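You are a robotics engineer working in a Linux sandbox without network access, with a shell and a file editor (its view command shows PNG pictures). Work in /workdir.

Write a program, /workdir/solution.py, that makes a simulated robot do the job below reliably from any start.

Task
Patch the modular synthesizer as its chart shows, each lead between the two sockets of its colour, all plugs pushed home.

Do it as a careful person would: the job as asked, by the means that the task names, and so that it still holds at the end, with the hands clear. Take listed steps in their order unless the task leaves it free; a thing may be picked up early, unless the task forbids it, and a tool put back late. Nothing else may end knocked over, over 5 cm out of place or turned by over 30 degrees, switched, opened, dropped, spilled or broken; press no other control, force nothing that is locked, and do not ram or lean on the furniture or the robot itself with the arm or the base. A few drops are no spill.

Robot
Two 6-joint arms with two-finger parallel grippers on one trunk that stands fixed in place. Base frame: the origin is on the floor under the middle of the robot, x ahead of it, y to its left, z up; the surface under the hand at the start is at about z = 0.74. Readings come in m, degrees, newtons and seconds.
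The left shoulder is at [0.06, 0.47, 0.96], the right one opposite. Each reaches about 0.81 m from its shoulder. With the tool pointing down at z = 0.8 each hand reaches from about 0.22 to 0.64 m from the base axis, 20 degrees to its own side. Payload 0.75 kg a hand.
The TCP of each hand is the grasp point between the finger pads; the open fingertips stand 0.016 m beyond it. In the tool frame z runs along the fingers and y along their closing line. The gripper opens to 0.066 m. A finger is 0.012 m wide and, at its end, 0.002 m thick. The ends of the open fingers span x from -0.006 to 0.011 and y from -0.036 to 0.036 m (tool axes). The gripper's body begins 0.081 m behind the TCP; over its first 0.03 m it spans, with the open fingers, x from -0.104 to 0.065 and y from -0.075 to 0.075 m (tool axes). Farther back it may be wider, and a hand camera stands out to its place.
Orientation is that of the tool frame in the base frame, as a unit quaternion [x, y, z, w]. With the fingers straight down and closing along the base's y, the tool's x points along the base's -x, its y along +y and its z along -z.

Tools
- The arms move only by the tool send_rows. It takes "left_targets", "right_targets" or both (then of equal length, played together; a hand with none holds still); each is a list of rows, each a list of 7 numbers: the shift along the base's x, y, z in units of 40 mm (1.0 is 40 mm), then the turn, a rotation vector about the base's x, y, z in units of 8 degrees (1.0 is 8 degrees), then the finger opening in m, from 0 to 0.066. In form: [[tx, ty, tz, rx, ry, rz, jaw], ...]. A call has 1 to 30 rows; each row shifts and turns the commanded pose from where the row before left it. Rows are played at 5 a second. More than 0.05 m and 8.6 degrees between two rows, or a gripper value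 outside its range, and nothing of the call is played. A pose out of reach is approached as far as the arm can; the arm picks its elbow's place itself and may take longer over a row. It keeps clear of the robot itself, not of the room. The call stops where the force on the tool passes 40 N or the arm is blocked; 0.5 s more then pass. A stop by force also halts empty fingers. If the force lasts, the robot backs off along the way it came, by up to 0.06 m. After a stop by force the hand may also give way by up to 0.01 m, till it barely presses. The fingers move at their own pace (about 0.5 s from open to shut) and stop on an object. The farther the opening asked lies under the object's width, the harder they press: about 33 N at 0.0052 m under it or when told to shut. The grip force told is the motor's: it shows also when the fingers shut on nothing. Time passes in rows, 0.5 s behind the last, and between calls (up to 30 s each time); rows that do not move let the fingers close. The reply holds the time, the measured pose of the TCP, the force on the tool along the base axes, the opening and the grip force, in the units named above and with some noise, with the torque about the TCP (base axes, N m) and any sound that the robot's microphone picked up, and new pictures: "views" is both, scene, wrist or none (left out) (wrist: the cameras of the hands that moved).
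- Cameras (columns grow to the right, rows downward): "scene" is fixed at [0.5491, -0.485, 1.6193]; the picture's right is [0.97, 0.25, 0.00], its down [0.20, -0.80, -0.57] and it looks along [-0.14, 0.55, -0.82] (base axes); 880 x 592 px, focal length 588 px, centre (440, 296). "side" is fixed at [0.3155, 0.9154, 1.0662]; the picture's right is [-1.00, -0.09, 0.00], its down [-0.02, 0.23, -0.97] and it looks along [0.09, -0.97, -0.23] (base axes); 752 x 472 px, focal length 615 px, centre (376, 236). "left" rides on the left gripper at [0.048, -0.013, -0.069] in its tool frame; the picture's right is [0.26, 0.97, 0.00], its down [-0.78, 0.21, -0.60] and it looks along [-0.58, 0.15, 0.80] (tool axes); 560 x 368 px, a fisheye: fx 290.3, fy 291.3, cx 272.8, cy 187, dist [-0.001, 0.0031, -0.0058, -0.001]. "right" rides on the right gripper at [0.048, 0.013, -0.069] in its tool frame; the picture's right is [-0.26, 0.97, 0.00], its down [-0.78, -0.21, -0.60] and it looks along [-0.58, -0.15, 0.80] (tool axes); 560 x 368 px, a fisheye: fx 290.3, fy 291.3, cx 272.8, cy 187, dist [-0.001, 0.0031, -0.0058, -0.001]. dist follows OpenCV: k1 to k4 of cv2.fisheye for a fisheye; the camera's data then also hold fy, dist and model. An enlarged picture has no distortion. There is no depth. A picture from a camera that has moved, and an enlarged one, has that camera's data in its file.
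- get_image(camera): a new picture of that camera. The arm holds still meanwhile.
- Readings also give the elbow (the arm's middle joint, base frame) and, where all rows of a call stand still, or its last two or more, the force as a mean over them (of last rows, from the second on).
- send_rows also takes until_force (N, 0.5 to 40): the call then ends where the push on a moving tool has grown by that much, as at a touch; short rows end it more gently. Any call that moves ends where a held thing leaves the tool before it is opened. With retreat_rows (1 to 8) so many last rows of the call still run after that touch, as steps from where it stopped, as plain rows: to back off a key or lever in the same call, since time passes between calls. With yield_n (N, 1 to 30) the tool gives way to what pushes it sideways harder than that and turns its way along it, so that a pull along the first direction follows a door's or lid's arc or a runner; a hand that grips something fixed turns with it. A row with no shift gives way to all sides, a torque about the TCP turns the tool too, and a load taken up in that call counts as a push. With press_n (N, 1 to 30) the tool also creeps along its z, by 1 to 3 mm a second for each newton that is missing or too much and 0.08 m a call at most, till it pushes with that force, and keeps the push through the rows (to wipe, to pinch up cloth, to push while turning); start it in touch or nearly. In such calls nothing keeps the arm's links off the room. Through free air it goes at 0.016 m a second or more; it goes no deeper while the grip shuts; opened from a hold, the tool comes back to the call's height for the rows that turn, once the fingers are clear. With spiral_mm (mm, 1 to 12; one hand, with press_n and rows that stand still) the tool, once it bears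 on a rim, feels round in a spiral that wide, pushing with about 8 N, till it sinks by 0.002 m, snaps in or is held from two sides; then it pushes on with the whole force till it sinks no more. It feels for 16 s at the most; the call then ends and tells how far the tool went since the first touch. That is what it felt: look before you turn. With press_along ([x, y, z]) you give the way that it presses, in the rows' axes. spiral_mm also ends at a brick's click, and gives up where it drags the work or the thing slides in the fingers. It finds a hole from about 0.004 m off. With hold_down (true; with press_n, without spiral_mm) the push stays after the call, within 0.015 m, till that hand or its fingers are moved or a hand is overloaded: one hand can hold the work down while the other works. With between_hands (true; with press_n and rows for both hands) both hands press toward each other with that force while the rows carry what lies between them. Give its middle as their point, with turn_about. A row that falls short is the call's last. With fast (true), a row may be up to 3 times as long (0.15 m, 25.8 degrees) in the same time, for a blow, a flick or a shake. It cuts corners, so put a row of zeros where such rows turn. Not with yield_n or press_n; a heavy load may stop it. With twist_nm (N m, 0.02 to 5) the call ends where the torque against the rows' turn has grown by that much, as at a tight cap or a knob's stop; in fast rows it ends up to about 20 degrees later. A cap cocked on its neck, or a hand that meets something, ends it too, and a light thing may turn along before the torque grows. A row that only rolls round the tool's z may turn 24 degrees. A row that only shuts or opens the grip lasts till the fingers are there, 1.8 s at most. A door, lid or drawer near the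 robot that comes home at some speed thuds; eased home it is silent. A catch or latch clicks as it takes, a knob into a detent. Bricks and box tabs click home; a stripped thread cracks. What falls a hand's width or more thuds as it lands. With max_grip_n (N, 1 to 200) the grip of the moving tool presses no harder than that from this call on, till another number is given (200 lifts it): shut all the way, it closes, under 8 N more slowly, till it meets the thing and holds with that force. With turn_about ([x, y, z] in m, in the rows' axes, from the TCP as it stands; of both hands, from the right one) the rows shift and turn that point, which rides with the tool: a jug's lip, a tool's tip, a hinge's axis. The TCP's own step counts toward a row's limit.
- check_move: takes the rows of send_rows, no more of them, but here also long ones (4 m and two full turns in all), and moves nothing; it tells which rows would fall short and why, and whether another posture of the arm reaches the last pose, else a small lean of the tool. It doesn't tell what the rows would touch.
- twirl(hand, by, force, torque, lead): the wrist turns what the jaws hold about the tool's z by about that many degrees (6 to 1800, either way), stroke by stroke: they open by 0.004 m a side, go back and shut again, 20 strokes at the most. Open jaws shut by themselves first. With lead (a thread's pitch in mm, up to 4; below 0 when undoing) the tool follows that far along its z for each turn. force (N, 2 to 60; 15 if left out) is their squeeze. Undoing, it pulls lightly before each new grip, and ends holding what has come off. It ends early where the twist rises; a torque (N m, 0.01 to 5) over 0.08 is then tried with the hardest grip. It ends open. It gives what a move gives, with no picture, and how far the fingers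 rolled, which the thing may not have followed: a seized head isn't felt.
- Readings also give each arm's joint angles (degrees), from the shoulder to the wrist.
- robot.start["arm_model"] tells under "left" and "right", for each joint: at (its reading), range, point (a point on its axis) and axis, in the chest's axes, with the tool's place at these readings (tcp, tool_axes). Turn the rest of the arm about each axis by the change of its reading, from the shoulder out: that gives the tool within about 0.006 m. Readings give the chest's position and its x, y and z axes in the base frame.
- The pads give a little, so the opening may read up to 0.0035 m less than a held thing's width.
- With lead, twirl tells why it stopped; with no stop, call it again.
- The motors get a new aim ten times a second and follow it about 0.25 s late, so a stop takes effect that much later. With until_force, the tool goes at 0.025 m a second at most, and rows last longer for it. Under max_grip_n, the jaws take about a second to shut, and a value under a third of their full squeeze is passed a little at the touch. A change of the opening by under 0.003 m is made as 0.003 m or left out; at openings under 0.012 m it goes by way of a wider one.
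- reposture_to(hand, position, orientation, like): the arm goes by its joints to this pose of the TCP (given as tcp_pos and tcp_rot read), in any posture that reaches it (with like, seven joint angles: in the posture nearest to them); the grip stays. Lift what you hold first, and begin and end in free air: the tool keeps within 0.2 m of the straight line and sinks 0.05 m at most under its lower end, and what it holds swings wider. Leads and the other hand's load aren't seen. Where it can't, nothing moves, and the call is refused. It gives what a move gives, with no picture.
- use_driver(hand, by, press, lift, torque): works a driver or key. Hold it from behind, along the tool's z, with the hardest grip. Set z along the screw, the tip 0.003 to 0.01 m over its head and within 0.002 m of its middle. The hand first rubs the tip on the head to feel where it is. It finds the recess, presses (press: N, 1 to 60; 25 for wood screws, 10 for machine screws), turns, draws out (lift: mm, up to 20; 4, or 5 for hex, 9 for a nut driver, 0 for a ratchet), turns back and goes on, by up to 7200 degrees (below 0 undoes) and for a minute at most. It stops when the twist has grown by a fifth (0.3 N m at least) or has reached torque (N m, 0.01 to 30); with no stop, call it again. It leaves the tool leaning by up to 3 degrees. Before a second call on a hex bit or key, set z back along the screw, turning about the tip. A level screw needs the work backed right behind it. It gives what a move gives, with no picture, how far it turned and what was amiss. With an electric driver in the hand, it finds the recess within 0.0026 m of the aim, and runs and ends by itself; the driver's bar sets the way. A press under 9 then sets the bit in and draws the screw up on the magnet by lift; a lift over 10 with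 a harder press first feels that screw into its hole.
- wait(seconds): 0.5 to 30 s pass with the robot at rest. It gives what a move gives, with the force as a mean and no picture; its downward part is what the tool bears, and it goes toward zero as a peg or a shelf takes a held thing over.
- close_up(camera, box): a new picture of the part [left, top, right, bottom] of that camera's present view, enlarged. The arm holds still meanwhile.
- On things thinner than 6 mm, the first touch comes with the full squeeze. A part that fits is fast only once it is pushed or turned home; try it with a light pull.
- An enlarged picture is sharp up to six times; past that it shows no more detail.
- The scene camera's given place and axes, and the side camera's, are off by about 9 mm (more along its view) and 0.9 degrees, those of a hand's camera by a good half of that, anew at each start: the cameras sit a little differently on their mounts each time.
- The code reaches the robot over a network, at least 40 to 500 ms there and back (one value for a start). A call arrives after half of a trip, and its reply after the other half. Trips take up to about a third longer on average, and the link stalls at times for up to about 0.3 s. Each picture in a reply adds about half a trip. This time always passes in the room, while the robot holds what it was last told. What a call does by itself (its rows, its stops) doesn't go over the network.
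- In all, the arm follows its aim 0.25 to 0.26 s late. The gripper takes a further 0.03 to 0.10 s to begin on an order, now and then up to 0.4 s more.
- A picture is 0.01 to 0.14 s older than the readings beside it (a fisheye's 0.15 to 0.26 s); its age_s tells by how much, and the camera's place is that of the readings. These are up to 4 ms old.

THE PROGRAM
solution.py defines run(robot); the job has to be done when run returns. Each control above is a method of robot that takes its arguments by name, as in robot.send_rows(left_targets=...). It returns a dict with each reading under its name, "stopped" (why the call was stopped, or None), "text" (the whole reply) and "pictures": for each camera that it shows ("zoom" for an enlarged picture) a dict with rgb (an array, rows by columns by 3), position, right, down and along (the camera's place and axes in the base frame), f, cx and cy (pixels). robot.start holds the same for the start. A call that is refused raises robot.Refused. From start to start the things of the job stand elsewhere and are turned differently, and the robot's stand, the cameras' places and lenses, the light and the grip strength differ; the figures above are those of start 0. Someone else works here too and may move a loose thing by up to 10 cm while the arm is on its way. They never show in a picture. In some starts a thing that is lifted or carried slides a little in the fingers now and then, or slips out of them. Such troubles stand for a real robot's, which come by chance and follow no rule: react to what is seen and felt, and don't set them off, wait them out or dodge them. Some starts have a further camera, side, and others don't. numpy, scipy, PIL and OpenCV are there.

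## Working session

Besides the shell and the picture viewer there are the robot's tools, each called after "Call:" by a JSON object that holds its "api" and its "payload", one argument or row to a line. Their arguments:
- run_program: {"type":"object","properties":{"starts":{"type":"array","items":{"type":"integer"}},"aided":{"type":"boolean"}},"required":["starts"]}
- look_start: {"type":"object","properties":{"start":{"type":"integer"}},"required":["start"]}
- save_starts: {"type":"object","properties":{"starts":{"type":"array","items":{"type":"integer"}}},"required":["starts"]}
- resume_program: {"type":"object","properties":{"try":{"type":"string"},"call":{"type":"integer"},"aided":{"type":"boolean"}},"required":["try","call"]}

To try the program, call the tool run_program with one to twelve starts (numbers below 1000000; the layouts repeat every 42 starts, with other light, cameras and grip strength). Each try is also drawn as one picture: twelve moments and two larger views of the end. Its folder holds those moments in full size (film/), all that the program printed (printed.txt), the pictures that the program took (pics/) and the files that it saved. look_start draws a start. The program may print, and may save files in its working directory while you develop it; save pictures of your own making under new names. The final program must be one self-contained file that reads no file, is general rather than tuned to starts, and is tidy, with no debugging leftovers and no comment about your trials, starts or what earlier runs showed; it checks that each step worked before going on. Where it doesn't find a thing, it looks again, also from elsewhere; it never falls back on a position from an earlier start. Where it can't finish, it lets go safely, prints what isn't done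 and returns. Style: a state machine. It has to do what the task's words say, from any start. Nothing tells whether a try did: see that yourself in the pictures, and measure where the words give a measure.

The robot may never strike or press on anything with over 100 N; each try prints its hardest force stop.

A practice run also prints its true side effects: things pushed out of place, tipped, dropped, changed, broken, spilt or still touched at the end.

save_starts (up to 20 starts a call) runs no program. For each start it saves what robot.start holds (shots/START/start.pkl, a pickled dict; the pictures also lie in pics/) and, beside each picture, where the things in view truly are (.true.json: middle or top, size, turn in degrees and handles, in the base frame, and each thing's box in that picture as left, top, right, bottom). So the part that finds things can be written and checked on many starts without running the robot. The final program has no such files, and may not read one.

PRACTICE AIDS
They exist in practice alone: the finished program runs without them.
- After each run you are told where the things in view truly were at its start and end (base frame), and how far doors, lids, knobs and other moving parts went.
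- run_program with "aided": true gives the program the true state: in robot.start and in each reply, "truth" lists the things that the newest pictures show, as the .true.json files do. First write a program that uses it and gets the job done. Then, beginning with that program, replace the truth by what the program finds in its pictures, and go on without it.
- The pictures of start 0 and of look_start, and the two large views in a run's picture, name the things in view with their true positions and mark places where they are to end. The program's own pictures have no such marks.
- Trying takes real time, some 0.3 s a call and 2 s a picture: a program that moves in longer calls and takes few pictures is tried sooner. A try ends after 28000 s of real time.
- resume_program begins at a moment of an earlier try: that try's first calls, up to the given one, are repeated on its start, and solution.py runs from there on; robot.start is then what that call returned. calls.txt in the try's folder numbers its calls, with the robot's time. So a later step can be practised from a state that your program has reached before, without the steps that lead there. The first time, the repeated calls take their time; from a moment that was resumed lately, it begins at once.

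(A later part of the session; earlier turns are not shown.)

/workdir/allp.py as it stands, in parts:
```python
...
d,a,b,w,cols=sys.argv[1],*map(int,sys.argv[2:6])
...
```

Call:
{"api": "run_program", "payload": {
  "starts": [128,131,135,138,142,145,149,152,156,159,162,166]
}}

```text
start 128: the program ran to its end; ended at 1447 s after 777 calls; force stops 0; side effects: none; picture: runs/050_start128/film.png
truly, at the start (base frame, m): red synthesizer lead middle [0.345, 0.183, 0.743]; red synthesizer plug middle [0.301, 0.091, 0.747], turned 21.0 degrees; red synthesizer plug middle [0.339, 0.081, 0.747], turned 138.0 degrees; yellow synthesizer lead middle [0.304, -0.289, 0.743]; yellow synthesizer plug middle [0.301, -0.187, 0.747], turned 116.0 degrees; yellow synthesizer plug middle [0.34, -0.194, 0.747], turned 46.0 degrees; blue synthesizer lead middle [0.406, 0.322, 0.743]; blue synthesizer plug middle [0.394, 0.221, 0.747], turned 40.0 degrees; blue synthesizer plug middle [0.434, 0.224, 0.747], turned 157.0 degrees; white synthesizer lead middle [0.469, -0.394, 0.743]; white synthesizer plug middle [0.448, -0.294, 0.747], turned 127.0 degrees; white synthesizer plug middle [0.488, -0.293, 0.747], turned 56.0 degrees; purple synthesizer lead middle [0.531, 0.326, 0.743]; purple synthesizer plug middle [0.495, 0.231, 0.747], turned 26.0 degrees; purple synthesizer plug middle [0.534, 0.224, 0.747], turned 143.0 degrees; orange synthesizer lead middle [0.57, -0.352, 0.743]
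truly, at the end (base frame, m): red synthesizer lead middle [0.459, 0.04, 0.867]; red synthesizer plug middle [0.517, 0.066, 0.821], turned -16.0 degrees; red synthesizer plug middle [0.467, 0.01, 0.821], turned 102.0 degrees; yellow synthesizer lead middle [0.461, 0.055, 0.879]; yellow synthesizer plug middle [0.465, 0.064, 0.821], turned -127.0 degrees; yellow synthesizer plug middle [0.415, 0.008, 0.821], turned 96.0 degrees; blue synthesizer lead middle [0.38, -0.007, 0.892]; blue synthesizer plug middle [0.413, 0.062, 0.821], turned -46.0 degrees; blue synthesizer plug middle [0.417, -0.046, 0.821], turned 166.0 degrees; white synthesizer lead middle [0.484, -0.026, 0.868]; white synthesizer plug middle [0.472, -0.098, 0.821], turned 166.0 degrees; white synthesizer plug middle [0.519, 0.012, 0.821], turned 43.0 degrees; purple synthesizer lead middle [0.472, -0.071, 0.877]; purple synthesizer plug middle [0.419, -0.1, 0.821], turned 113.0 degrees; purple synthesizer plug middle [0.521, -0.042, 0.821], turned 75.0 degrees; orange synthesizer lead middle [0.47, -0.119, 0.894]
All leads are patched.

start 131: the program ran to its end; ended at 1620 s after 795 calls; force stops 0; side effects: none; picture: runs/050_start131/film.png
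truly, at the start (base frame, m): red synthesizer lead middle [0.361, 0.267, 0.745]; red synthesizer plug middle [0.308, 0.179, 0.747], turned 159.0 degrees; red synthesizer plug middle [0.346, 0.166, 0.747], turned 160.0 degrees; yellow synthesizer lead middle [0.308, -0.398, 0.743]; yellow synthesizer plug middle [0.325, -0.297, 0.747], turned 105.0 degrees; yellow synthesizer plug middle [0.362, -0.311, 0.747], turned 35.0 degrees; blue synthesizer lead middle [0.407, 0.244, 0.745]; blue synthesizer plug middle [0.399, 0.142, 0.747], turned 3.0 degrees; blue synthesizer plug middle [0.438, 0.147, 0.747], turned 7.0 degrees; white synthesizer lead middle [0.487, -0.409, 0.743]; white synthesizer plug middle [0.455, -0.312, 0.747], turned 133.0 degrees; white synthesizer plug middle [0.495, -0.307, 0.747], turned 62.0 degrees; purple synthesizer lead middle [0.535, 0.24, 0.745]; purple synthesizer plug middle [0.497, 0.145, 0.747], turned 169.0 degrees; purple synthesizer plug middle [0.534, 0.139, 0.747], turned 171.0 degrees; orange synthesizer lead middle [0.618, -0.405, 0.743]
truly, at the end (base frame, m): red synthesizer lead middle [0.495, -0.005, 0.914]; red synthesizer plug middle [0.51, 0.04, 0.821], turned 72.0 degrees; red synthesizer plug middle [0.456, -0.012, 0.821], turned 52.0 degrees; yellow synthesizer lead middle [0.445, 0.003, 0.903]; yellow synthesizer plug middle [0.458, 0.042, 0.821], turned 20.0 degrees; yellow synthesizer plug middle [0.404, -0.01, 0.821], turned 79.0 degrees; blue synthesizer lead middle [0.412, -0.007, 0.906]; blue synthesizer plug middle [0.402, -0.064, 0.821], turned -14.0 degrees; blue synthesizer plug middle [0.406, 0.044, 0.821], turned 160.0 degrees; white synthesizer lead middle [0.455, -0.045, 0.853]; white synthesizer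 plug middle [0.452, -0.12, 0.821], turned -165.0 degrees; white synthesizer plug middle [0.508, -0.014, 0.821], turned 71.0 degrees; purple synthesizer lead middle [0.459, -0.102, 0.908]; purple synthesizer plug middle [0.4, -0.118, 0.821], turned 113.0 degrees; purple synthesizer plug middle [0.506, -0.068, 0.821], turned 140.0 degrees; orange synthesizer lead middle [0.445, -0.125, 0.909]
catch: the right hand does not get at the barrel
All leads are patched.

start 135: the program ran to its end; ended at 1395 s after 743 calls; force stops 0; side effects: none; picture: runs/050_start135/film.png
truly, at the start (base frame, m): red synthesizer lead middle [0.3, 0.334, 0.743]; red synthesizer plug middle [0.271, 0.236, 0.747], turned 30.0 degrees; red synthesizer plug middle [0.311, 0.233, 0.747], turned 147.0 degrees; yellow synthesizer lead middle [0.228, -0.339, 0.743]; yellow synthesizer plug middle [0.236, -0.237, 0.747], turned 76.0 degrees; yellow synthesizer plug middle [0.274, -0.248, 0.747], turned 28.0 degrees; blue synthesizer lead middle [0.392, 0.29, 0.743]; blue synthesizer plug middle [0.358, 0.194, 0.747], turned 27.0 degrees; blue synthesizer plug middle [0.397, 0.188, 0.747], turned 144.0 degrees; white synthesizer lead middle [0.356, -0.361, 0.743]; white synthesizer plug middle [0.38, -0.262, 0.747], turned 102.0 degrees; white synthesizer plug middle [0.416, -0.279, 0.747], turned 31.0 degrees; purple synthesizer lead middle [0.457, 0.285, 0.743]; purple synthesizer plug middle [0.437, 0.185, 0.747], turned 23.0 degrees; purple synthesizer plug middle [0.477, 0.185, 0.747], turned 156.0 degrees; orange synthesizer lead middle [0.551, -0.362, 0.743]
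truly, at the end (base frame, m): red synthesizer lead middle [0.409, 0.054, 0.917]; red synthesizer plug middle [0.382, 0.029, 0.821], turned 117.0 degrees; red synthesizer plug middle [0.43, 0.087, 0.821], turned 1.0 degrees; yellow synthesizer lead middle [0.364, 0.03, 0.905]; yellow synthesizer plug middle [0.379, 0.083, 0.821], turned -23.0 degrees; yellow synthesizer plug middle [0.33, 0.026, 0.821], turned 168.0 degrees; blue synthesizer lead middle [0.335, 0.039, 0.911]; blue synthesizer plug middle [0.334, -0.028, 0.821], turned -171.0 degrees; blue synthesizer plug middle [0.326, 0.08, 0.821], turned -26.0 degrees; white synthesizer lead middle [0.441, -0.027, 0.856]; white synthesizer plug middle [0.389, -0.079, 0.821], turned 38.0 degrees; white synthesizer plug middle [0.434, 0.033, 0.821], turned -98.0 degrees; purple synthesizer lead middle [0.397, -0.081, 0.895]; purple synthesizer plug middle [0.337, -0.082, 0.821], turned 94.0 degrees; purple synthesizer plug middle [0.437, -0.021, 0.822], turned 144.0 degrees; orange synthesizer lead middle [0.378, -0.081, 0.911]
All leads are patched.

start 138: the program ran to its end; ended at 1553 s after 827 calls; force stops 0; side effects: none; picture: runs/050_start138/film.png
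truly, at the start (base frame, m): red synthesizer lead middle [0.275, 0.294, 0.743]; red synthesizer plug middle [0.286, 0.193, 0.747], turned 115.0 degrees; red synthesizer plug middle [0.324, 0.205, 0.747], turned 176.0 degrees; yellow synthesizer lead middle [0.335, -0.245, 0.743]; yellow synthesizer plug middle [0.316, -0.144, 0.747], turned 126.0 degrees; yellow synthesizer plug middle [0.356, -0.145, 0.747], turned 55.0 degrees; blue synthesizer lead middle [0.408, 0.339, 0.743]; blue synthesizer plug middle [0.393, 0.238, 0.747], turned 38.0 degrees; blue synthesizer plug middle [0.433, 0.24, 0.747], turned 155.0 degrees; white synthesizer lead middle [0.426, -0.314, 0.743]; white synthesizer plug middle [0.417, -0.212, 0.747], turned 120.0 degrees; white synthesizer plug middle [0.456, -0.217, 0.747], turned 49.0 degrees; purple synthesizer lead middle [0.488, 0.318, 0.743]; purple synthesizer plug middle [0.477, 0.216, 0.747], turned 40.0 degrees; purple synthesizer plug middle [0.517, 0.22, 0.747], turned 157.0 degrees; orange synthesizer lead middle [0.546, -0.342, 0.743]
truly, at the end (base frame, m): red synthesizer lead middle [0.503, 0.082, 0.918]; red synthesizer plug middle [0.526, 0.117, 0.821], turned 85.0 degrees; red synthesizer plug middle [0.47, 0.066, 0.821], turned 21.0 degrees; yellow synthesizer lead middle [0.47, 0.111, 0.858]; yellow synthesizer plug middle [0.474, 0.12, 0.821], turned 54.0 degrees; yellow synthesizer plug middle [0.418, 0.069, 0.821], turned 90.0 degrees; blue synthesizer lead middle [0.414, 0.065, 0.916]; blue synthesizer plug middle [0.415, 0.016, 0.821], turned 78.0 degrees; blue synthesizer plug middle [0.422, 0.123, 0.821], turned 57.0 degrees; white synthesizer lead middle [0.511, -0.009, 0.9]; white synthesizer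 plug middle [0.522, 0.063, 0.821], turned 56.0 degrees; white synthesizer plug middle [0.464, -0.041, 0.821], turned 151.0 degrees; purple synthesizer lead middle [0.465, 0.003, 0.854]; purple synthesizer plug middle [0.519, 0.009, 0.821], turned 119.0 degrees; purple synthesizer plug middle [0.412, -0.038, 0.821], turned -16.0 degrees; orange synthesizer lead middle [0.443, -0.043, 0.915]
find_hole: another cord lies under the plug
find_hole: another cord lies under the plug
All leads are patched.

start 142: the program ran to its end; ended at 1443 s after 778 calls; force stops 0; side effects: none; picture: runs/050_start142/film.png
truly, at the start (base frame, m): red synthesizer lead middle [0.372, 0.283, 0.743]; red synthesizer plug middle [0.336, 0.188, 0.747], turned 26.0 degrees; red synthesizer plug middle [0.375, 0.181, 0.747], turned 143.0 degrees; yellow synthesizer lead middle [0.447, -0.337, 0.743]; yellow synthesizer plug middle [0.41, -0.242, 0.747], turned 137.0 degrees; yellow synthesizer plug middle [0.449, -0.235, 0.747], turned 65.0 degrees; blue synthesizer lead middle [0.439, 0.369, 0.743]; blue synthesizer plug middle [0.429, 0.268, 0.747], turned 41.0 degrees; blue synthesizer plug middle [0.469, 0.272, 0.747], turned 158.0 degrees; white synthesizer lead middle [0.513, -0.295, 0.743]; white synthesizer plug middle [0.493, -0.195, 0.747], turned 145.0 degrees; white synthesizer plug middle [0.533, -0.195, 0.747], turned 36.0 degrees; purple synthesizer lead middle [0.517, 0.383, 0.743]; purple synthesizer plug middle [0.517, 0.281, 0.747], turned 47.0 degrees; purple synthesizer plug middle [0.556, 0.289, 0.747], turned 164.0 degrees; orange synthesizer lead middle [0.572, -0.32, 0.743]
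truly, at the end (base frame, m): red synthesizer lead middle [0.518, 0.087, 0.919]; red synthesizer plug middle [0.542, 0.118, 0.821], turned 78.0 degrees; red synthesizer plug middle [0.493, 0.062, 0.822], turned 29.0 degrees; yellow synthesizer lead middle [0.457, 0.073, 0.909]; yellow synthesizer plug middle [0.49, 0.116, 0.821], turned 22.0 degrees; yellow synthesizer plug middle [0.441, 0.059, 0.821], turned 136.0 degrees; blue synthesizer lead middle [0.446, 0.055, 0.915]; blue synthesizer plug middle [0.443, 0.006, 0.821], turned 79.0 degrees; blue synthesizer plug middle [0.438, 0.113, 0.822], turned 86.0 degrees; white synthesizer lead middle [0.558, 0.007, 0.892]; white synthesizer plug middle [0.498, -0.046, 0.821], turned 74.0 degrees; white synthesizer plug middle [0.544, 0.064, 0.821], turned 82.0 degrees; purple synthesizer lead middle [0.508, -0.059, 0.879]; purple synthesizer plug middle [0.446, -0.048, 0.821], turned -12.0 degrees; purple synthesizer plug middle [0.547, 0.01, 0.821], turned 128.0 degrees; orange synthesizer lead middle [0.466, -0.018, 0.888]
All leads are patched.

start 145: the program ran to its end; ended at 1494 s after 754 calls; force stops 0; side effects: none; picture: runs/050_start145/film.png
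truly, at the start (base frame, m): red synthesizer lead middle [0.254, 0.269, 0.743]; red synthesizer plug middle [0.232, 0.17, 0.747], turned 34.0 degrees; red synthesizer plug middle [0.272, 0.169, 0.747], turned 151.0 degrees; yellow synthesizer lead middle [0.237, -0.305, 0.743]; yellow synthesizer plug middle [0.231, -0.203, 0.747], turned 118.0 degrees; yellow synthesizer plug middle [0.271, -0.209, 0.747], turned 47.0 degrees; blue synthesizer lead middle [0.351, 0.373, 0.743]; blue synthesizer plug middle [0.322, 0.275, 0.747], turned 30.0 degrees; blue synthesizer plug middle [0.362, 0.272, 0.747], turned 147.0 degrees; white synthesizer lead middle [0.394, -0.292, 0.743]; white synthesizer plug middle [0.378, -0.191, 0.747], turned 124.0 degrees; white synthesizer plug middle [0.418, -0.193, 0.747], turned 54.0 degrees; purple synthesizer lead middle [0.441, 0.328, 0.743]; purple synthesizer plug middle [0.436, 0.226, 0.747], turned 44.0 degrees; purple synthesizer plug middle [0.475, 0.232, 0.747], turned 161.0 degrees; orange synthesizer lead middle [0.495, -0.291, 0.743]
truly, at the end (base frame, m): red synthesizer lead middle [0.404, 0.087, 0.88]; red synthesizer plug middle [0.463, 0.129, 0.821], turned 82.0 degrees; red synthesizer plug middle [0.408, 0.078, 0.821], turned 23.0 degrees; yellow synthesizer lead middle [0.406, 0.079, 0.902]; yellow synthesizer plug middle [0.356, 0.081, 0.821], turned 39.0 degrees; yellow synthesizer plug middle [0.411, 0.132, 0.821], turned -155.0 degrees; blue synthesizer lead middle [0.352, 0.067, 0.907]; blue synthesizer plug middle [0.359, 0.135, 0.821], turned 45.0 degrees; blue synthesizer plug middle [0.354, 0.027, 0.821], turned 125.0 degrees; white synthesizer lead middle [0.419, 0.041, 0.891]; white synthesizer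 plug middle [0.46, 0.075, 0.821], turned -123.0 degrees; white synthesizer plug middle [0.403, -0.03, 0.821], turned 84.0 degrees; purple synthesizer lead middle [0.405, 0.001, 0.906]; purple synthesizer plug middle [0.351, -0.027, 0.821], turned 123.0 degrees; purple synthesizer plug middle [0.458, 0.021, 0.821], turned 131.0 degrees; orange synthesizer lead middle [0.365, -0.024, 0.916]
All leads are patched.

start 149: the program ran to its end; ended at 1399 s after 758 calls; force stops 0; side effects: none; picture: runs/050_start149/film.png
truly, at the start (base frame, m): red synthesizer lead middle [0.3, 0.312, 0.743]; red synthesizer plug middle [0.295, 0.21, 0.747], turned 44.0 degrees; red synthesizer plug middle [0.335, 0.216, 0.747], turned 161.0 degrees; yellow synthesizer lead middle [0.356, -0.35, 0.743]; yellow synthesizer plug middle [0.298, -0.266, 0.747], turned 150.0 degrees; yellow synthesizer plug middle [0.335, -0.25, 0.747], turned 79.0 degrees; blue synthesizer lead middle [0.421, 0.315, 0.743]; blue synthesizer plug middle [0.391, 0.217, 0.747], turned 30.0 degrees; blue synthesizer plug middle [0.431, 0.214, 0.747], turned 147.0 degrees; white synthesizer lead middle [0.43, -0.374, 0.743]; white synthesizer plug middle [0.419, -0.272, 0.747], turned 121.0 degrees; white synthesizer plug middle [0.459, -0.276, 0.747], turned 50.0 degrees; purple synthesizer lead middle [0.495, 0.314, 0.743]; purple synthesizer plug middle [0.494, 0.212, 0.747], turned 46.0 degrees; purple synthesizer plug middle [0.533, 0.219, 0.747], turned 163.0 degrees; orange synthesizer lead middle [0.534, -0.339, 0.743]
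truly, at the end (base frame, m): red synthesizer lead middle [0.426, 0.053, 0.919]; red synthesizer plug middle [0.451, 0.08, 0.821], turned 102.0 degrees; red synthesizer plug middle [0.396, 0.029, 0.821], turned -17.0 degrees; yellow synthesizer lead middle [0.385, 0.052, 0.918]; yellow synthesizer plug middle [0.399, 0.083, 0.821], turned -127.0 degrees; yellow synthesizer plug middle [0.344, 0.032, 0.821], turned 46.0 degrees; blue synthesizer lead middle [0.355, 0.045, 0.907]; blue synthesizer plug middle [0.341, -0.022, 0.821], turned 149.0 degrees; blue synthesizer plug middle [0.347, 0.086, 0.821], turned -26.0 degrees; white synthesizer lead middle [0.389, -0.011, 0.855]; white synthesizer plug middle [0.448, 0.026, 0.821], turned -108.0 degrees; white synthesizer plug middle [0.39, -0.079, 0.821], turned 61.0 degrees; purple synthesizer lead middle [0.402, -0.052, 0.911]; purple synthesizer plug middle [0.445, -0.028, 0.821], turned 156.0 degrees; purple synthesizer plug middle [0.339, -0.076, 0.821], turned -76.0 degrees; orange synthesizer lead middle [0.37, -0.084, 0.914]
All leads are patched.

start 152: the program ran to its end; ended at 2275 s after 1074 calls; force stops 0; side effects: none; picture: runs/050_start152/film.png
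truly, at the start (base frame, m): red synthesizer lead middle [0.339, 0.192, 0.743]; red synthesizer plug middle [0.314, 0.093, 0.747], turned 32.0 degrees; red synthesizer plug middle [0.354, 0.091, 0.747], turned 149.0 degrees; yellow synthesizer lead middle [0.277, -0.448, 0.743]; yellow synthesizer plug middle [0.298, -0.348, 0.747], turned 18.0 degrees; yellow synthesizer plug middle [0.335, -0.363, 0.747], turned 7.0 degrees; blue synthesizer lead middle [0.445, 0.234, 0.743]; blue synthesizer plug middle [0.41, 0.138, 0.747], turned 27.0 degrees; blue synthesizer plug middle [0.449, 0.132, 0.747], turned 144.0 degrees; white synthesizer lead middle [0.505, -0.479, 0.743]; white synthesizer plug middle [0.445, -0.397, 0.747], turned 151.0 degrees; white synthesizer plug middle [0.481, -0.38, 0.747], turned 80.0 degrees; purple synthesizer lead middle [0.519, 0.191, 0.743]; purple synthesizer plug middle [0.489, 0.094, 0.747], turned 30.0 degrees; purple synthesizer plug middle [0.528, 0.089, 0.747], turned 146.0 degrees; orange synthesizer lead middle [0.606, -0.418, 0.743]
truly, at the end (base frame, m): red synthesizer lead middle [0.445, -0.026, 0.852]; red synthesizer plug middle [0.414, -0.062, 0.821], turned 149.0 degrees; red synthesizer plug middle [0.467, -0.01, 0.821], turned -179.0 degrees; yellow synthesizer lead middle [0.416, -0.037, 0.904]; yellow synthesizer plug middle [0.362, -0.061, 0.821], turned 157.0 degrees; yellow synthesizer plug middle [0.415, -0.008, 0.821], turned -3.0 degrees; blue synthesizer lead middle [0.396, -0.057, 0.899]; blue synthesizer plug middle [0.363, -0.007, 0.823], turned 119.0 degrees; blue synthesizer plug middle [0.36, -0.115, 0.821], turned -26.0 degrees; white synthesizer lead middle [0.43, -0.138, 0.846]; white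 synthesizer plug middle [0.41, -0.17, 0.825], turned 119.0 degrees; white synthesizer plug middle [0.465, -0.064, 0.821], turned 94.0 degrees; purple synthesizer lead middle [0.409, -0.143, 0.845]; purple synthesizer plug middle [0.358, -0.168, 0.822], turned 105.0 degrees; purple synthesizer plug middle [0.464, -0.118, 0.821], turned 72.0 degrees; orange synthesizer lead middle [0.412, -0.173, 0.9]
push_home: the plug has not snapped home
push_home: the plug has not snapped home
push_home: the plug has not snapped home
push_home: the plug has not snapped home
push_home: the plug has not snapped home
push_home: the plug has not snapped home
push_home: the plug has not snapped home
push_home: the plug has not snapped home
push_home: the plug has not snapped home
push_home: the plug has not snapped home
push_home: the plug has not snapped home
push_home: the plug has not snapped home
Not done: a white plug is not home

start 156: the program ran to its end; ended at 1486 s after 782 calls; force stops 0; side effects: none; picture: runs/050_start156/film.png
truly, at the start (base frame, m): red synthesizer lead middle [0.347, 0.415, 0.743]; red synthesizer plug middle [0.323, 0.316, 0.747], turned 33.0 degrees; red synthesizer plug middle [0.362, 0.314, 0.747], turned 150.0 degrees; yellow synthesizer lead middle [0.38, -0.258, 0.743]; yellow synthesizer plug middle [0.353, -0.16, 0.747], turned 130.0 degrees; yellow synthesizer plug middle [0.393, -0.157, 0.747], turned 59.0 degrees; blue synthesizer lead middle [0.444, 0.408, 0.743]; blue synthesizer plug middle [0.412, 0.311, 0.747], turned 28.0 degrees; blue synthesizer plug middle [0.451, 0.306, 0.747], turned 145.0 degrees; white synthesizer lead middle [0.441, -0.267, 0.743]; white synthesizer plug middle [0.434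, -0.165, 0.747], turned 119.0 degrees; white synthesizer plug middle [0.474, -0.17, 0.747], turned 48.0 degrees; purple synthesizer lead middle [0.521, 0.372, 0.743]; purple synthesizer plug middle [0.496, 0.273, 0.747], turned 33.0 degrees; purple synthesizer plug middle [0.536, 0.271, 0.747], turned 150.0 degrees; orange synthesizer lead middle [0.583, -0.275, 0.743]
truly, at the end (base frame, m): red synthesizer lead middle [0.461, 0.131, 0.916]; red synthesizer plug middle [0.479, 0.175, 0.821], turned 31.0 degrees; red synthesizer plug middle [0.43, 0.119, 0.821], turned 74.0 degrees; yellow synthesizer lead middle [0.415, 0.118, 0.897]; yellow synthesizer plug middle [0.427, 0.172, 0.821], turned 49.0 degrees; yellow synthesizer plug middle [0.378, 0.115, 0.821], turned 100.0 degrees; blue synthesizer lead middle [0.373, 0.107, 0.907]; blue synthesizer plug middle [0.375, 0.169, 0.821], turned 28.0 degrees; blue synthesizer plug middle [0.381, 0.062, 0.821], turned -82.0 degrees; white synthesizer lead middle [0.465, 0.07, 0.906]; white synthesizer plug middle [0.482, 0.122, 0.821], turned 93.0 degrees; white synthesizer plug middle [0.436, 0.011, 0.821], turned 82.0 degrees; purple synthesizer lead middle [0.427, 0.027, 0.857]; purple synthesizer plug middle [0.384, 0.008, 0.821], turned 19.0 degrees; purple synthesizer plug middle [0.485, 0.068, 0.821], turned 99.0 degrees; orange synthesizer lead middle [0.41, 0.003, 0.909]
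catch: the left hand does not get at the barrel
All leads are patched.

start 159: the program ran to its end; ended at 1545 s after 763 calls; force stops 0; side effects: none; picture: runs/050_start159/film.png
truly, at the start (base frame, m): red synthesizer lead middle [0.352, 0.316, 0.743]; red synthesizer plug middle [0.32, 0.22, 0.747], turned 28.0 degrees; red synthesizer plug middle [0.359, 0.215, 0.747], turned 145.0 degrees; yellow synthesizer lead middle [0.361, -0.348, 0.743]; yellow synthesizer plug middle [0.324, -0.253, 0.747], turned 136.0 degrees; yellow synthesizer plug middle [0.364, -0.246, 0.747], turned 65.0 degrees; blue synthesizer lead middle [0.42, 0.293, 0.743]; blue synthesizer plug middle [0.396, 0.193, 0.747], turned 33.0 degrees; blue synthesizer plug middle [0.436, 0.192, 0.747], turned 150.0 degrees; white synthesizer lead middle [0.484, -0.395, 0.743]; white synthesizer plug middle [0.453, -0.298, 0.747], turned 26.0 degrees; white synthesizer plug middle [0.492, -0.293, 0.747], turned 165.0 degrees; purple synthesizer lead middle [0.5, 0.327, 0.743]; purple synthesizer plug middle [0.473, 0.229, 0.747], turned 31.0 degrees; purple synthesizer plug middle [0.513, 0.226, 0.747], turned 148.0 degrees; orange synthesizer lead middle [0.545, -0.329, 0.743]
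truly, at the end (base frame, m): red synthesizer lead middle [0.442, 0.068, 0.919]; red synthesizer plug middle [0.465, 0.092, 0.821], turned 121.0 degrees; red synthesizer plug middle [0.412, 0.039, 0.821], turned 1.0 degrees; yellow synthesizer lead middle [0.394, 0.051, 0.909]; yellow synthesizer plug middle [0.413, 0.093, 0.821], turned 35.0 degrees; yellow synthesizer plug middle [0.36, 0.04, 0.821], turned 113.0 degrees; blue synthesizer lead middle [0.356, 0.036, 0.915]; blue synthesizer plug middle [0.359, -0.014, 0.821], turned 130.0 degrees; blue synthesizer plug middle [0.361, 0.094, 0.821], turned 64.0 degrees; white synthesizer lead middle [0.465, -0.031, 0.853]; white synthesizer plug middle [0.41, -0.069, 0.821], turned 18.0 degrees; white synthesizer plug middle [0.464, 0.038, 0.821], turned -178.0 degrees; purple synthesizer lead middle [0.4, -0.022, 0.854]; purple synthesizer plug middle [0.358, -0.068, 0.821], turned 141.0 degrees; purple synthesizer plug middle [0.463, -0.016, 0.822], turned 89.0 degrees; orange synthesizer lead middle [0.402, -0.085, 0.902]
All leads are patched.

start 162: the program ran to its end; ended at 1448 s after 784 calls; force stops 0; side effects: none; picture: runs/050_start162/film.png
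truly, at the start (base frame, m): red synthesizer lead middle [0.278, 0.336, 0.743]; red synthesizer plug middle [0.249, 0.239, 0.747], turned 30.0 degrees; red synthesizer plug middle [0.288, 0.235, 0.747], turned 147.0 degrees; yellow synthesizer lead middle [0.258, -0.305, 0.743]; yellow synthesizer plug middle [0.276, -0.205, 0.747], turned 105.0 degrees; yellow synthesizer plug middle [0.313, -0.219, 0.747], turned 34.0 degrees; blue synthesizer lead middle [0.371, 0.342, 0.743]; blue synthesizer plug middle [0.361, 0.24, 0.747], turned 41.0 degrees; blue synthesizer plug middle [0.401, 0.244, 0.747], turned 158.0 degrees; white synthesizer lead middle [0.401, -0.329, 0.743]; white synthesizer plug middle [0.382, -0.229, 0.747], turned 126.0 degrees; white synthesizer plug middle [0.422, -0.229, 0.747], turned 55.0 degrees; purple synthesizer lead middle [0.453, 0.329, 0.743]; purple synthesizer plug middle [0.447, 0.228, 0.747], turned 43.0 degrees; purple synthesizer plug middle [0.486, 0.233, 0.747], turned 160.0 degrees; orange synthesizer lead middle [0.517, -0.31, 0.743]
truly, at the end (base frame, m): red synthesizer lead middle [0.401, 0.071, 0.856]; red synthesizer plug middle [0.384, 0.075, 0.821], turned -4.0 degrees; red synthesizer plug middle [0.439, 0.126, 0.821], turned 101.0 degrees; yellow synthesizer lead middle [0.379, 0.098, 0.913]; yellow synthesizer plug middle [0.332, 0.078, 0.821], turned 106.0 degrees; yellow synthesizer plug middle [0.387, 0.129, 0.821], turned -11.0 degrees; blue synthesizer lead middle [0.353, 0.083, 0.909]; blue synthesizer plug middle [0.329, 0.024, 0.821], turned 150.0 degrees; blue synthesizer plug middle [0.335, 0.132, 0.821], turned -29.0 degrees; white synthesizer lead middle [0.392, 0.039, 0.863]; white synthesizer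 plug middle [0.436, 0.073, 0.821], turned -114.0 degrees; white synthesizer plug middle [0.378, -0.032, 0.821], turned 57.0 degrees; purple synthesizer lead middle [0.376, -0.001, 0.906]; purple synthesizer plug middle [0.326, -0.029, 0.821], turned 102.0 degrees; purple synthesizer plug middle [0.433, 0.019, 0.821], turned 98.0 degrees; orange synthesizer lead middle [0.341, -0.026, 0.916]
hand_back: the right hand missed the pin
All leads are patched.

start 166: the program ran to its end; ended at 1472 s after 794 calls; force stops 0; side effects: none; picture: runs/050_start166/film.png
truly, at the start (base frame, m): red synthesizer lead middle [0.27, 0.377, 0.743]; red synthesizer plug middle [0.253, 0.277, 0.747], turned 37.0 degrees; red synthesizer plug middle [0.293, 0.278, 0.747], turned 154.0 degrees; yellow synthesizer lead middle [0.375, -0.25, 0.744]; yellow synthesizer plug middle [0.314, -0.17, 0.747], turned -153.0 degrees; yellow synthesizer plug middle [0.336, -0.156, 0.747], turned -149.0 degrees; blue synthesizer lead middle [0.386, 0.402, 0.743]; blue synthesizer plug middle [0.365, 0.302, 0.747], turned 35.0 degrees; blue synthesizer plug middle [0.405, 0.302, 0.747], turned 152.0 degrees; white synthesizer lead middle [0.406, -0.267, 0.744]; white synthesizer plug middle [0.387, -0.166, 0.747], turned -94.0 degrees; white synthesizer plug middle [0.43, -0.168, 0.747], turned 163.0 degrees; purple synthesizer lead middle [0.451, 0.378, 0.743]; purple synthesizer plug middle [0.437, 0.277, 0.747], turned 39.0 degrees; purple synthesizer plug middle [0.477, 0.279, 0.747], turned 156.0 degrees; orange synthesizer lead middle [0.531, -0.258, 0.743]
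truly, at the end (base frame, m): red synthesizer lead middle [0.412, 0.145, 0.918]; red synthesizer plug middle [0.434, 0.183, 0.821], turned 53.0 degrees; red synthesizer plug middle [0.383, 0.128, 0.821], turned 57.0 degrees; yellow synthesizer lead middle [0.372, 0.148, 0.916]; yellow synthesizer plug middle [0.382, 0.182, 0.821], turned -105.0 degrees; yellow synthesizer plug middle [0.331, 0.127, 0.821], turned 124.0 degrees; blue synthesizer lead middle [0.339, 0.124, 0.914]; blue synthesizer plug middle [0.332, 0.073, 0.821], turned 99.0 degrees; blue synthesizer plug middle [0.33, 0.181, 0.821], turned 83.0 degrees; white synthesizer lead middle [0.382, 0.07, 0.873]; white synthesizer plug middle [0.435, 0.129, 0.821], turned 34.0 degrees; white synthesizer plug middle [0.385, 0.02, 0.821], turned 164.0 degrees; purple synthesizer lead middle [0.366, 0.041, 0.88]; purple synthesizer plug middle [0.333, 0.019, 0.821], turned -8.0 degrees; purple synthesizer plug middle [0.436, 0.075, 0.821], turned 65.0 degrees; orange synthesizer lead middle [0.342, 0.016, 0.862]
All leads are patched.
```

```bash
cd /workdir; cat endm.py; python3 endm.py 050 128 131 135 138 142 145; cp v/m.png v/m1.png; python3 endm.py 050 149 152 156 159 162 166; cp v/m.png v/m2.png; ls runs/050_start152 runs/050_start152/film; cat allp.py
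```

```text
import sys,glob,cv2,numpy as np
run=sys.argv[1]; rows=[]
for s in sys.argv[2:]:
    fs=sorted(glob.glob(f'runs/{run}_start{s}/pics/*_zoom.png'),key=lambda f:int(f.split('/')[-1].split('_')[0]))[-28:]
    t=[]
    for f in fs:
        im=cv2.imread(f); im=cv2.resize(im,(130,130),interpolation=cv2.INTER_AREA); t.append((255*(im/255)**0.7).astype(np.uint8))
    r=np.vstack([np.hstack(t[:14]),np.hstack(t[14:])]); cv2.putText(r,s,(3,16),0,0.6,(0,255,255),2); rows.append(r)
cv2.imwrite('v/m.png',np.vstack(rows))
runs/050_start152:
calls.txt
film
film.png
pics
printed.txt
solution.py

runs/050_start152/film:
00_0s.png
01_53s.png
02_131s.png
03_201s.png
04_329s.png
05_522s.png
06_802s.png
07_1044s.png
08_1293s.png
09_1513s.png
10_1872s.png
11_2275s.png
import sys,glob,cv2,numpy as np
d,a,b,w,cols=sys.argv[1],*map(int,sys.argv[2:6])
fs=[f for f in sorted(glob.glob(f'runs/{d}/pics/*.png'),key=lambda f:int(f.split('/')[-1].split('_')[0])) if a<=int(f.split('/')[-1].split('_')[0])<=b]
t=[]
for f in fs:
    im=cv2.imread(f); k=w/max(im.shape[:2]); im=cv2.resize(im,None,fx=k,fy=k,interpolation=cv2.INTER_AREA); o=np.zeros((w,w,3),np.uint8); o[:im.shape[0],:im.shape[1]]=(255*(im/255)**0.7).astype(np.uint8)[:w,:w]
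    cv2.putText(o,f.split('/')[-1].split('_')[0],(3,14),0,0.5,(0,255,255),1); t.append(o)
while len(t)%cols: t.append(0*t[0])
cv2.imwrite('v/m.png',np.vstack([np.hstack(t[i:i+cols]) for i in range(0,len(t),cols)])); print(len(fs))
```

View /workdir/v/m1.png

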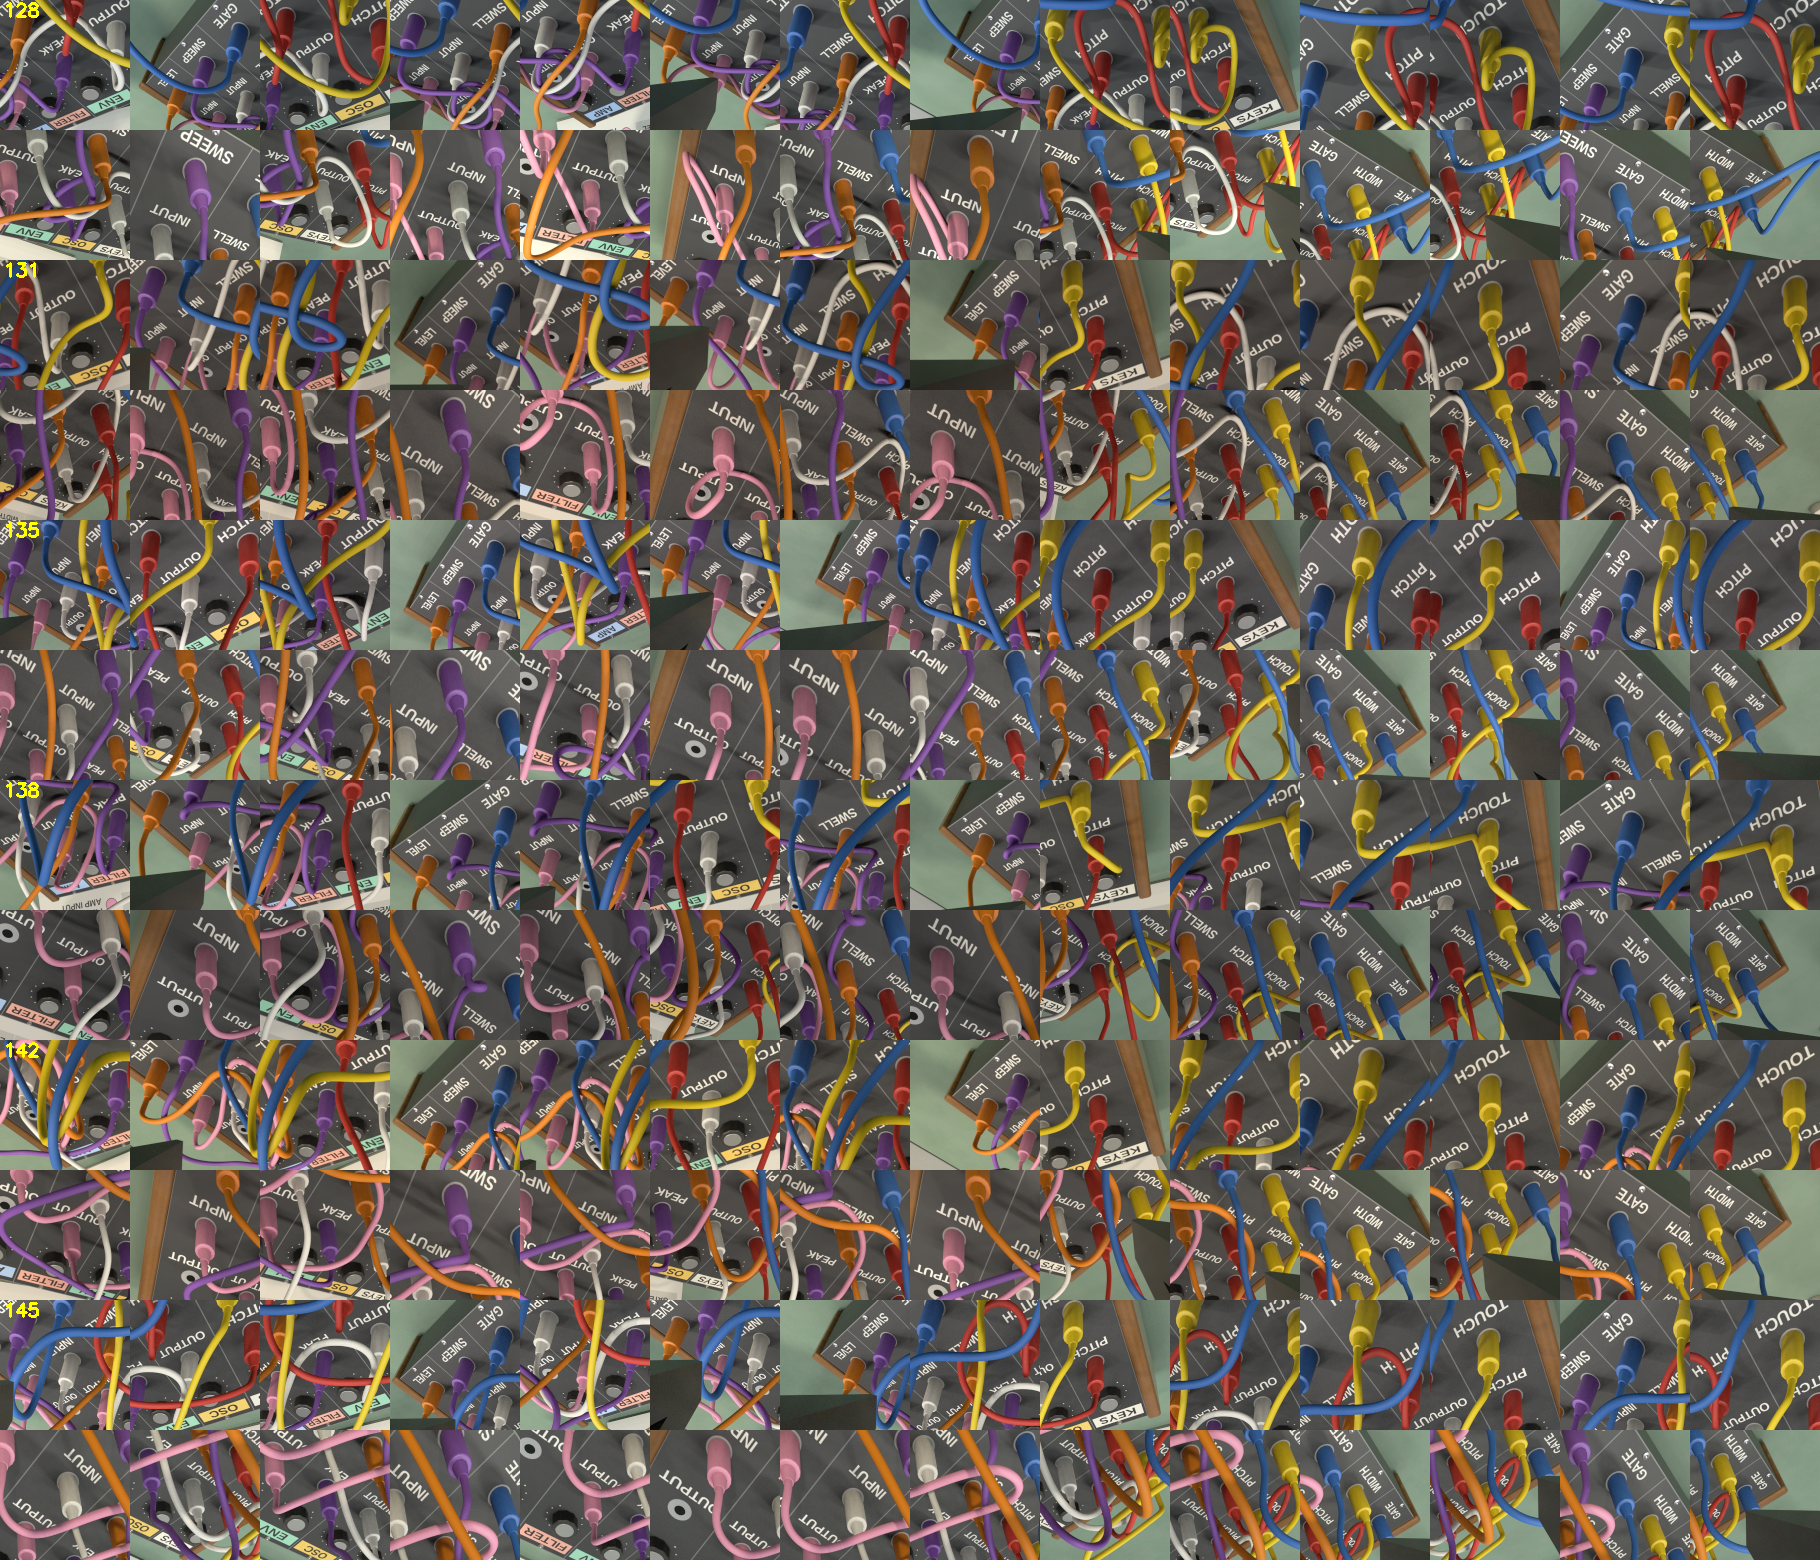

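View /workdir/v/m2.png

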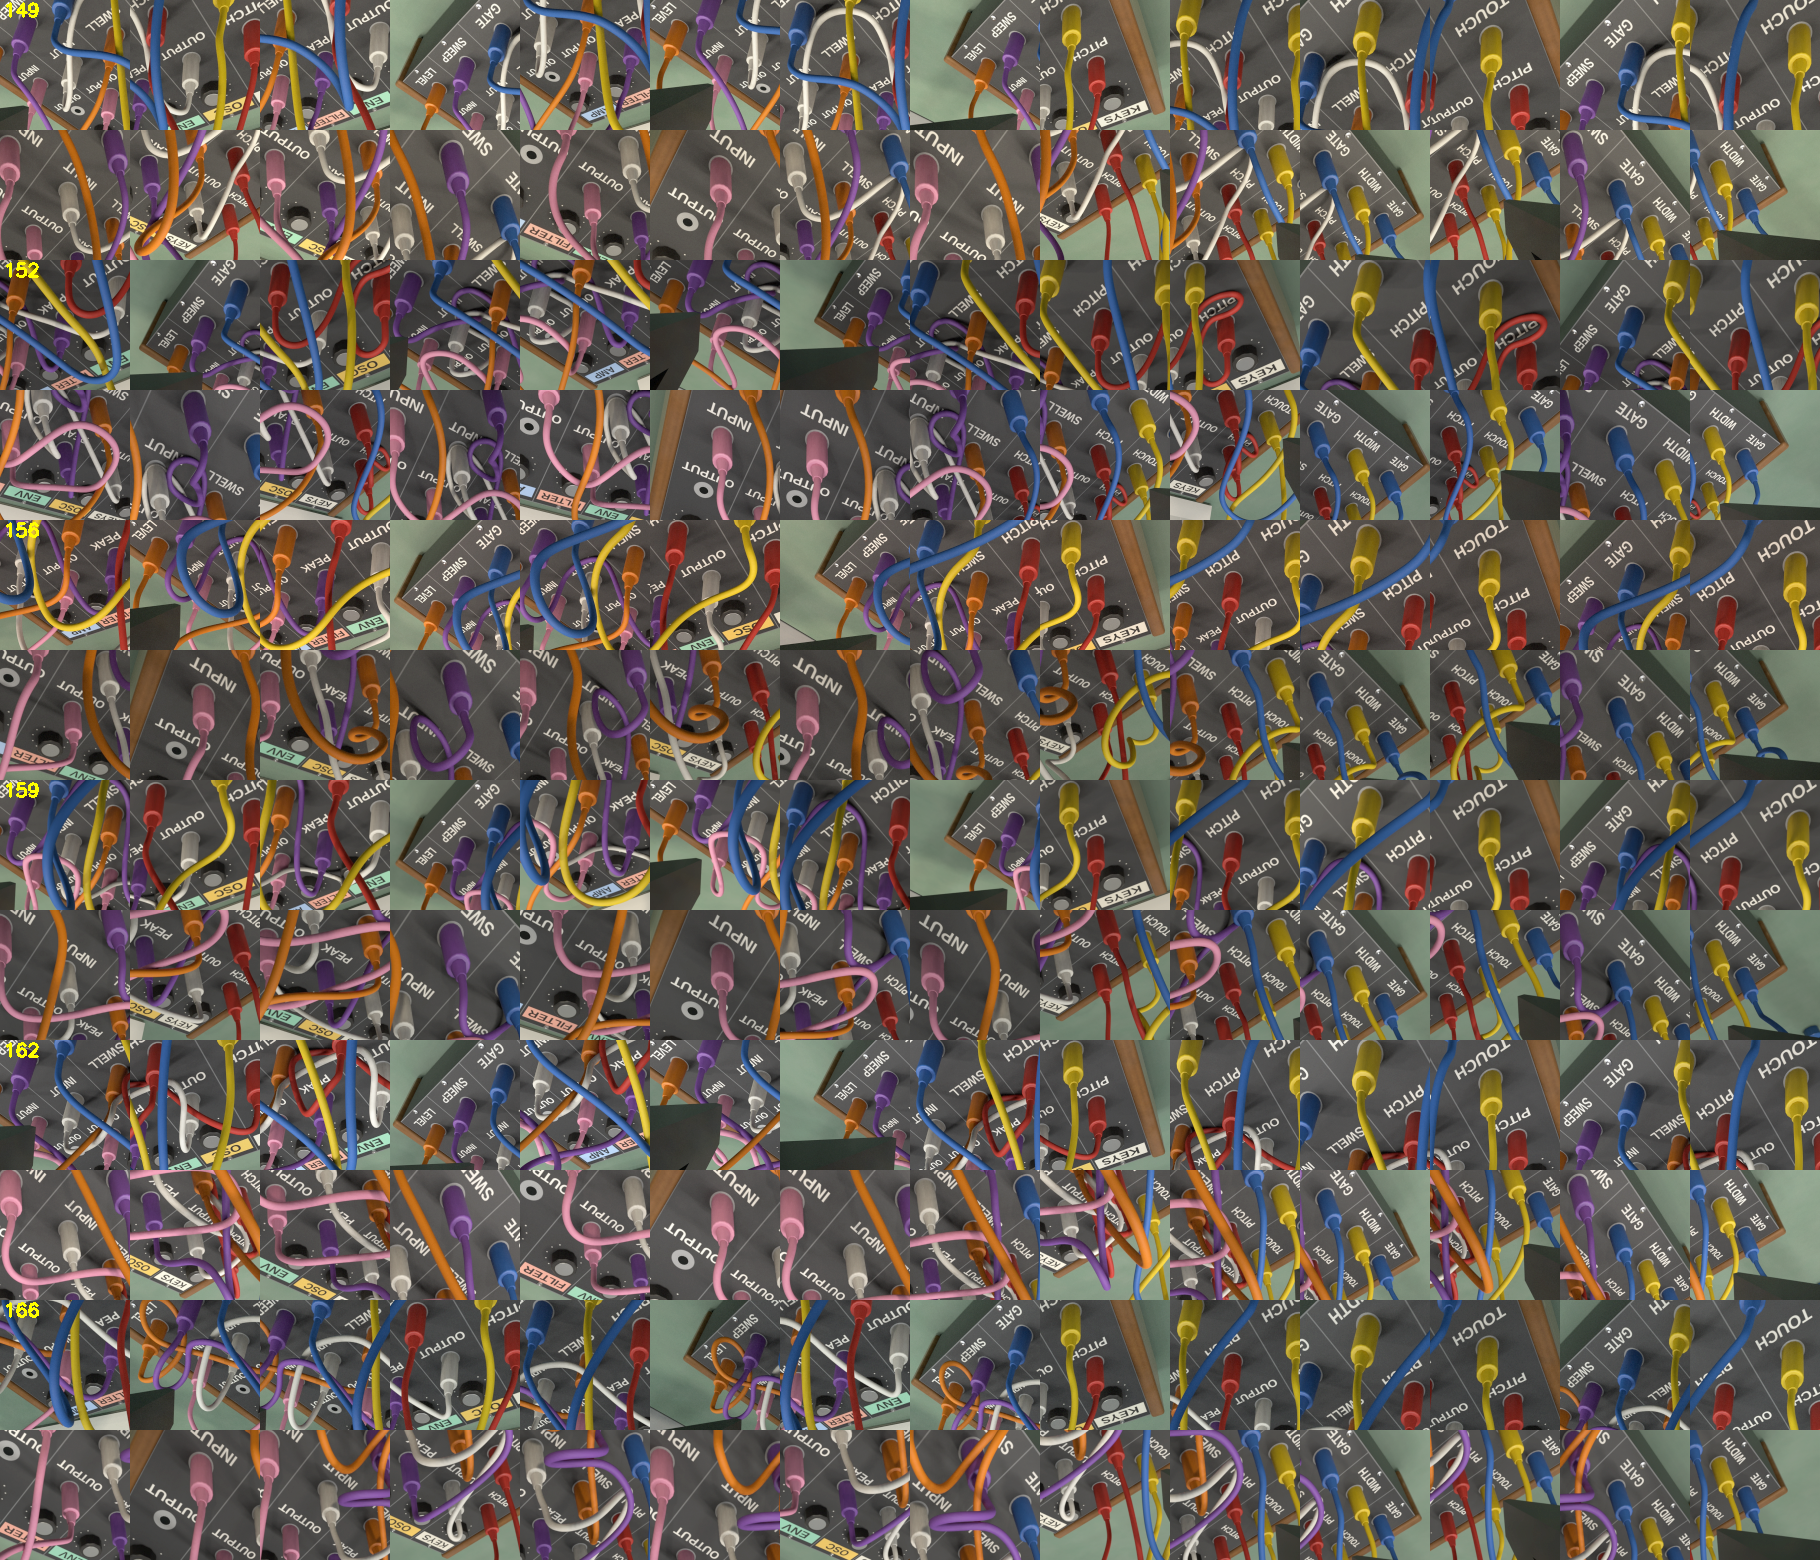

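```bash
cd /workdir && python3 - <<'EOF'
import re
L=[l.split() for l in open('runs/050_start152/calls.txt')]
# pushes are long send_rows calls (about 4 s) following close_ups
t=[(int(l[0]),float(l[1]),l[3]) for l in L if l and l[0].isdigit()]
print([ (a[0],round(a[1])) for a,b in zip(t[1:],t) if a[2]=='send_rows' and 3.9<a[1]-b[1]<4.6][:150])
EOF
python3 allp.py 050_start152 215 330 300 6
```

```text
[(17, 23), (22, 38), (26, 48), (32, 68), (37, 83), (53, 137), (87, 214), (88, 219), (121, 278), (122, 282), (130, 297), (155, 365), (167, 397), (194, 446), (204, 468), (214, 484), (228, 513), (229, 518), (230, 522), (231, 526), (232, 530), (233, 534), (250, 561), (251, 565), (252, 569), (253, 574), (254, 578), (255, 582), (272, 608), (273, 613), (274, 617), (275, 621), (276, 625), (277, 630), (298, 660), (299, 664), (300, 669), (301, 673), (302, 677), (303, 681), (320, 708), (321, 712), (322, 716), (323, 721), (324, 725), (325, 729), (334, 748), (335, 752), (340, 758), (353, 781), (354, 785), (355, 789), (356, 794), (357, 798), (358, 802), (373, 826), (374, 830), (375, 834), (376, 838), (377, 842), (378, 847), (393, 871), (394, 875), (395, 879), (396, 883), (397, 888), (412, 910), (413, 915), (414, 919), (415, 923), (416, 927), (433, 954), (434, 958), (435, 962), (436, 966), (437, 970), (446, 992), (451, 998), (464, 1021), (465, 1025), (466, 1029), (467, 1033), (468, 1038), (469, 1042), (484, 1066), (485, 1070), (486, 1074), (487, 1078), (488, 1083), (503, 1107), (504, 1111), (505, 1115), (506, 1120), (507, 1124), (508, 1128), (525, 1154), (526, 1158), (527, 1162), (528, 1166), (529, 1170), (530, 1175), (545, 1199), (546, 1203), (547, 1207), (548, 1211), (549, 1216), (558, 1237), (563, 1243), (569, 1253), (570, 1257), (573, 1269), (582, 1284), (602, 1339), (616, 1356), (648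, 1414), (649, 1419), (683, 1498), (686, 1508), (714, 1557), (715, 1562), (716, 1566), (726, 1586), (738, 1612), (750, 1627), (751, 1631), (790, 1722), (817, 1766), (818, 1770), (852, 1841), (853, 1845), (861, 1861), (865, 1876), (881, 1923), (904, 1967), (905, 1972), (915, 1996), (925, 2010), (927, 2020), (941, 2037), (942, 2041), (953, 2068), (962, 2083), (965, 2096), (997, 2155), (998, 2159), (999, 2163), (1009, 2186), (1034, 2227), (1043, 2249), (1058, 2260)]
23
```

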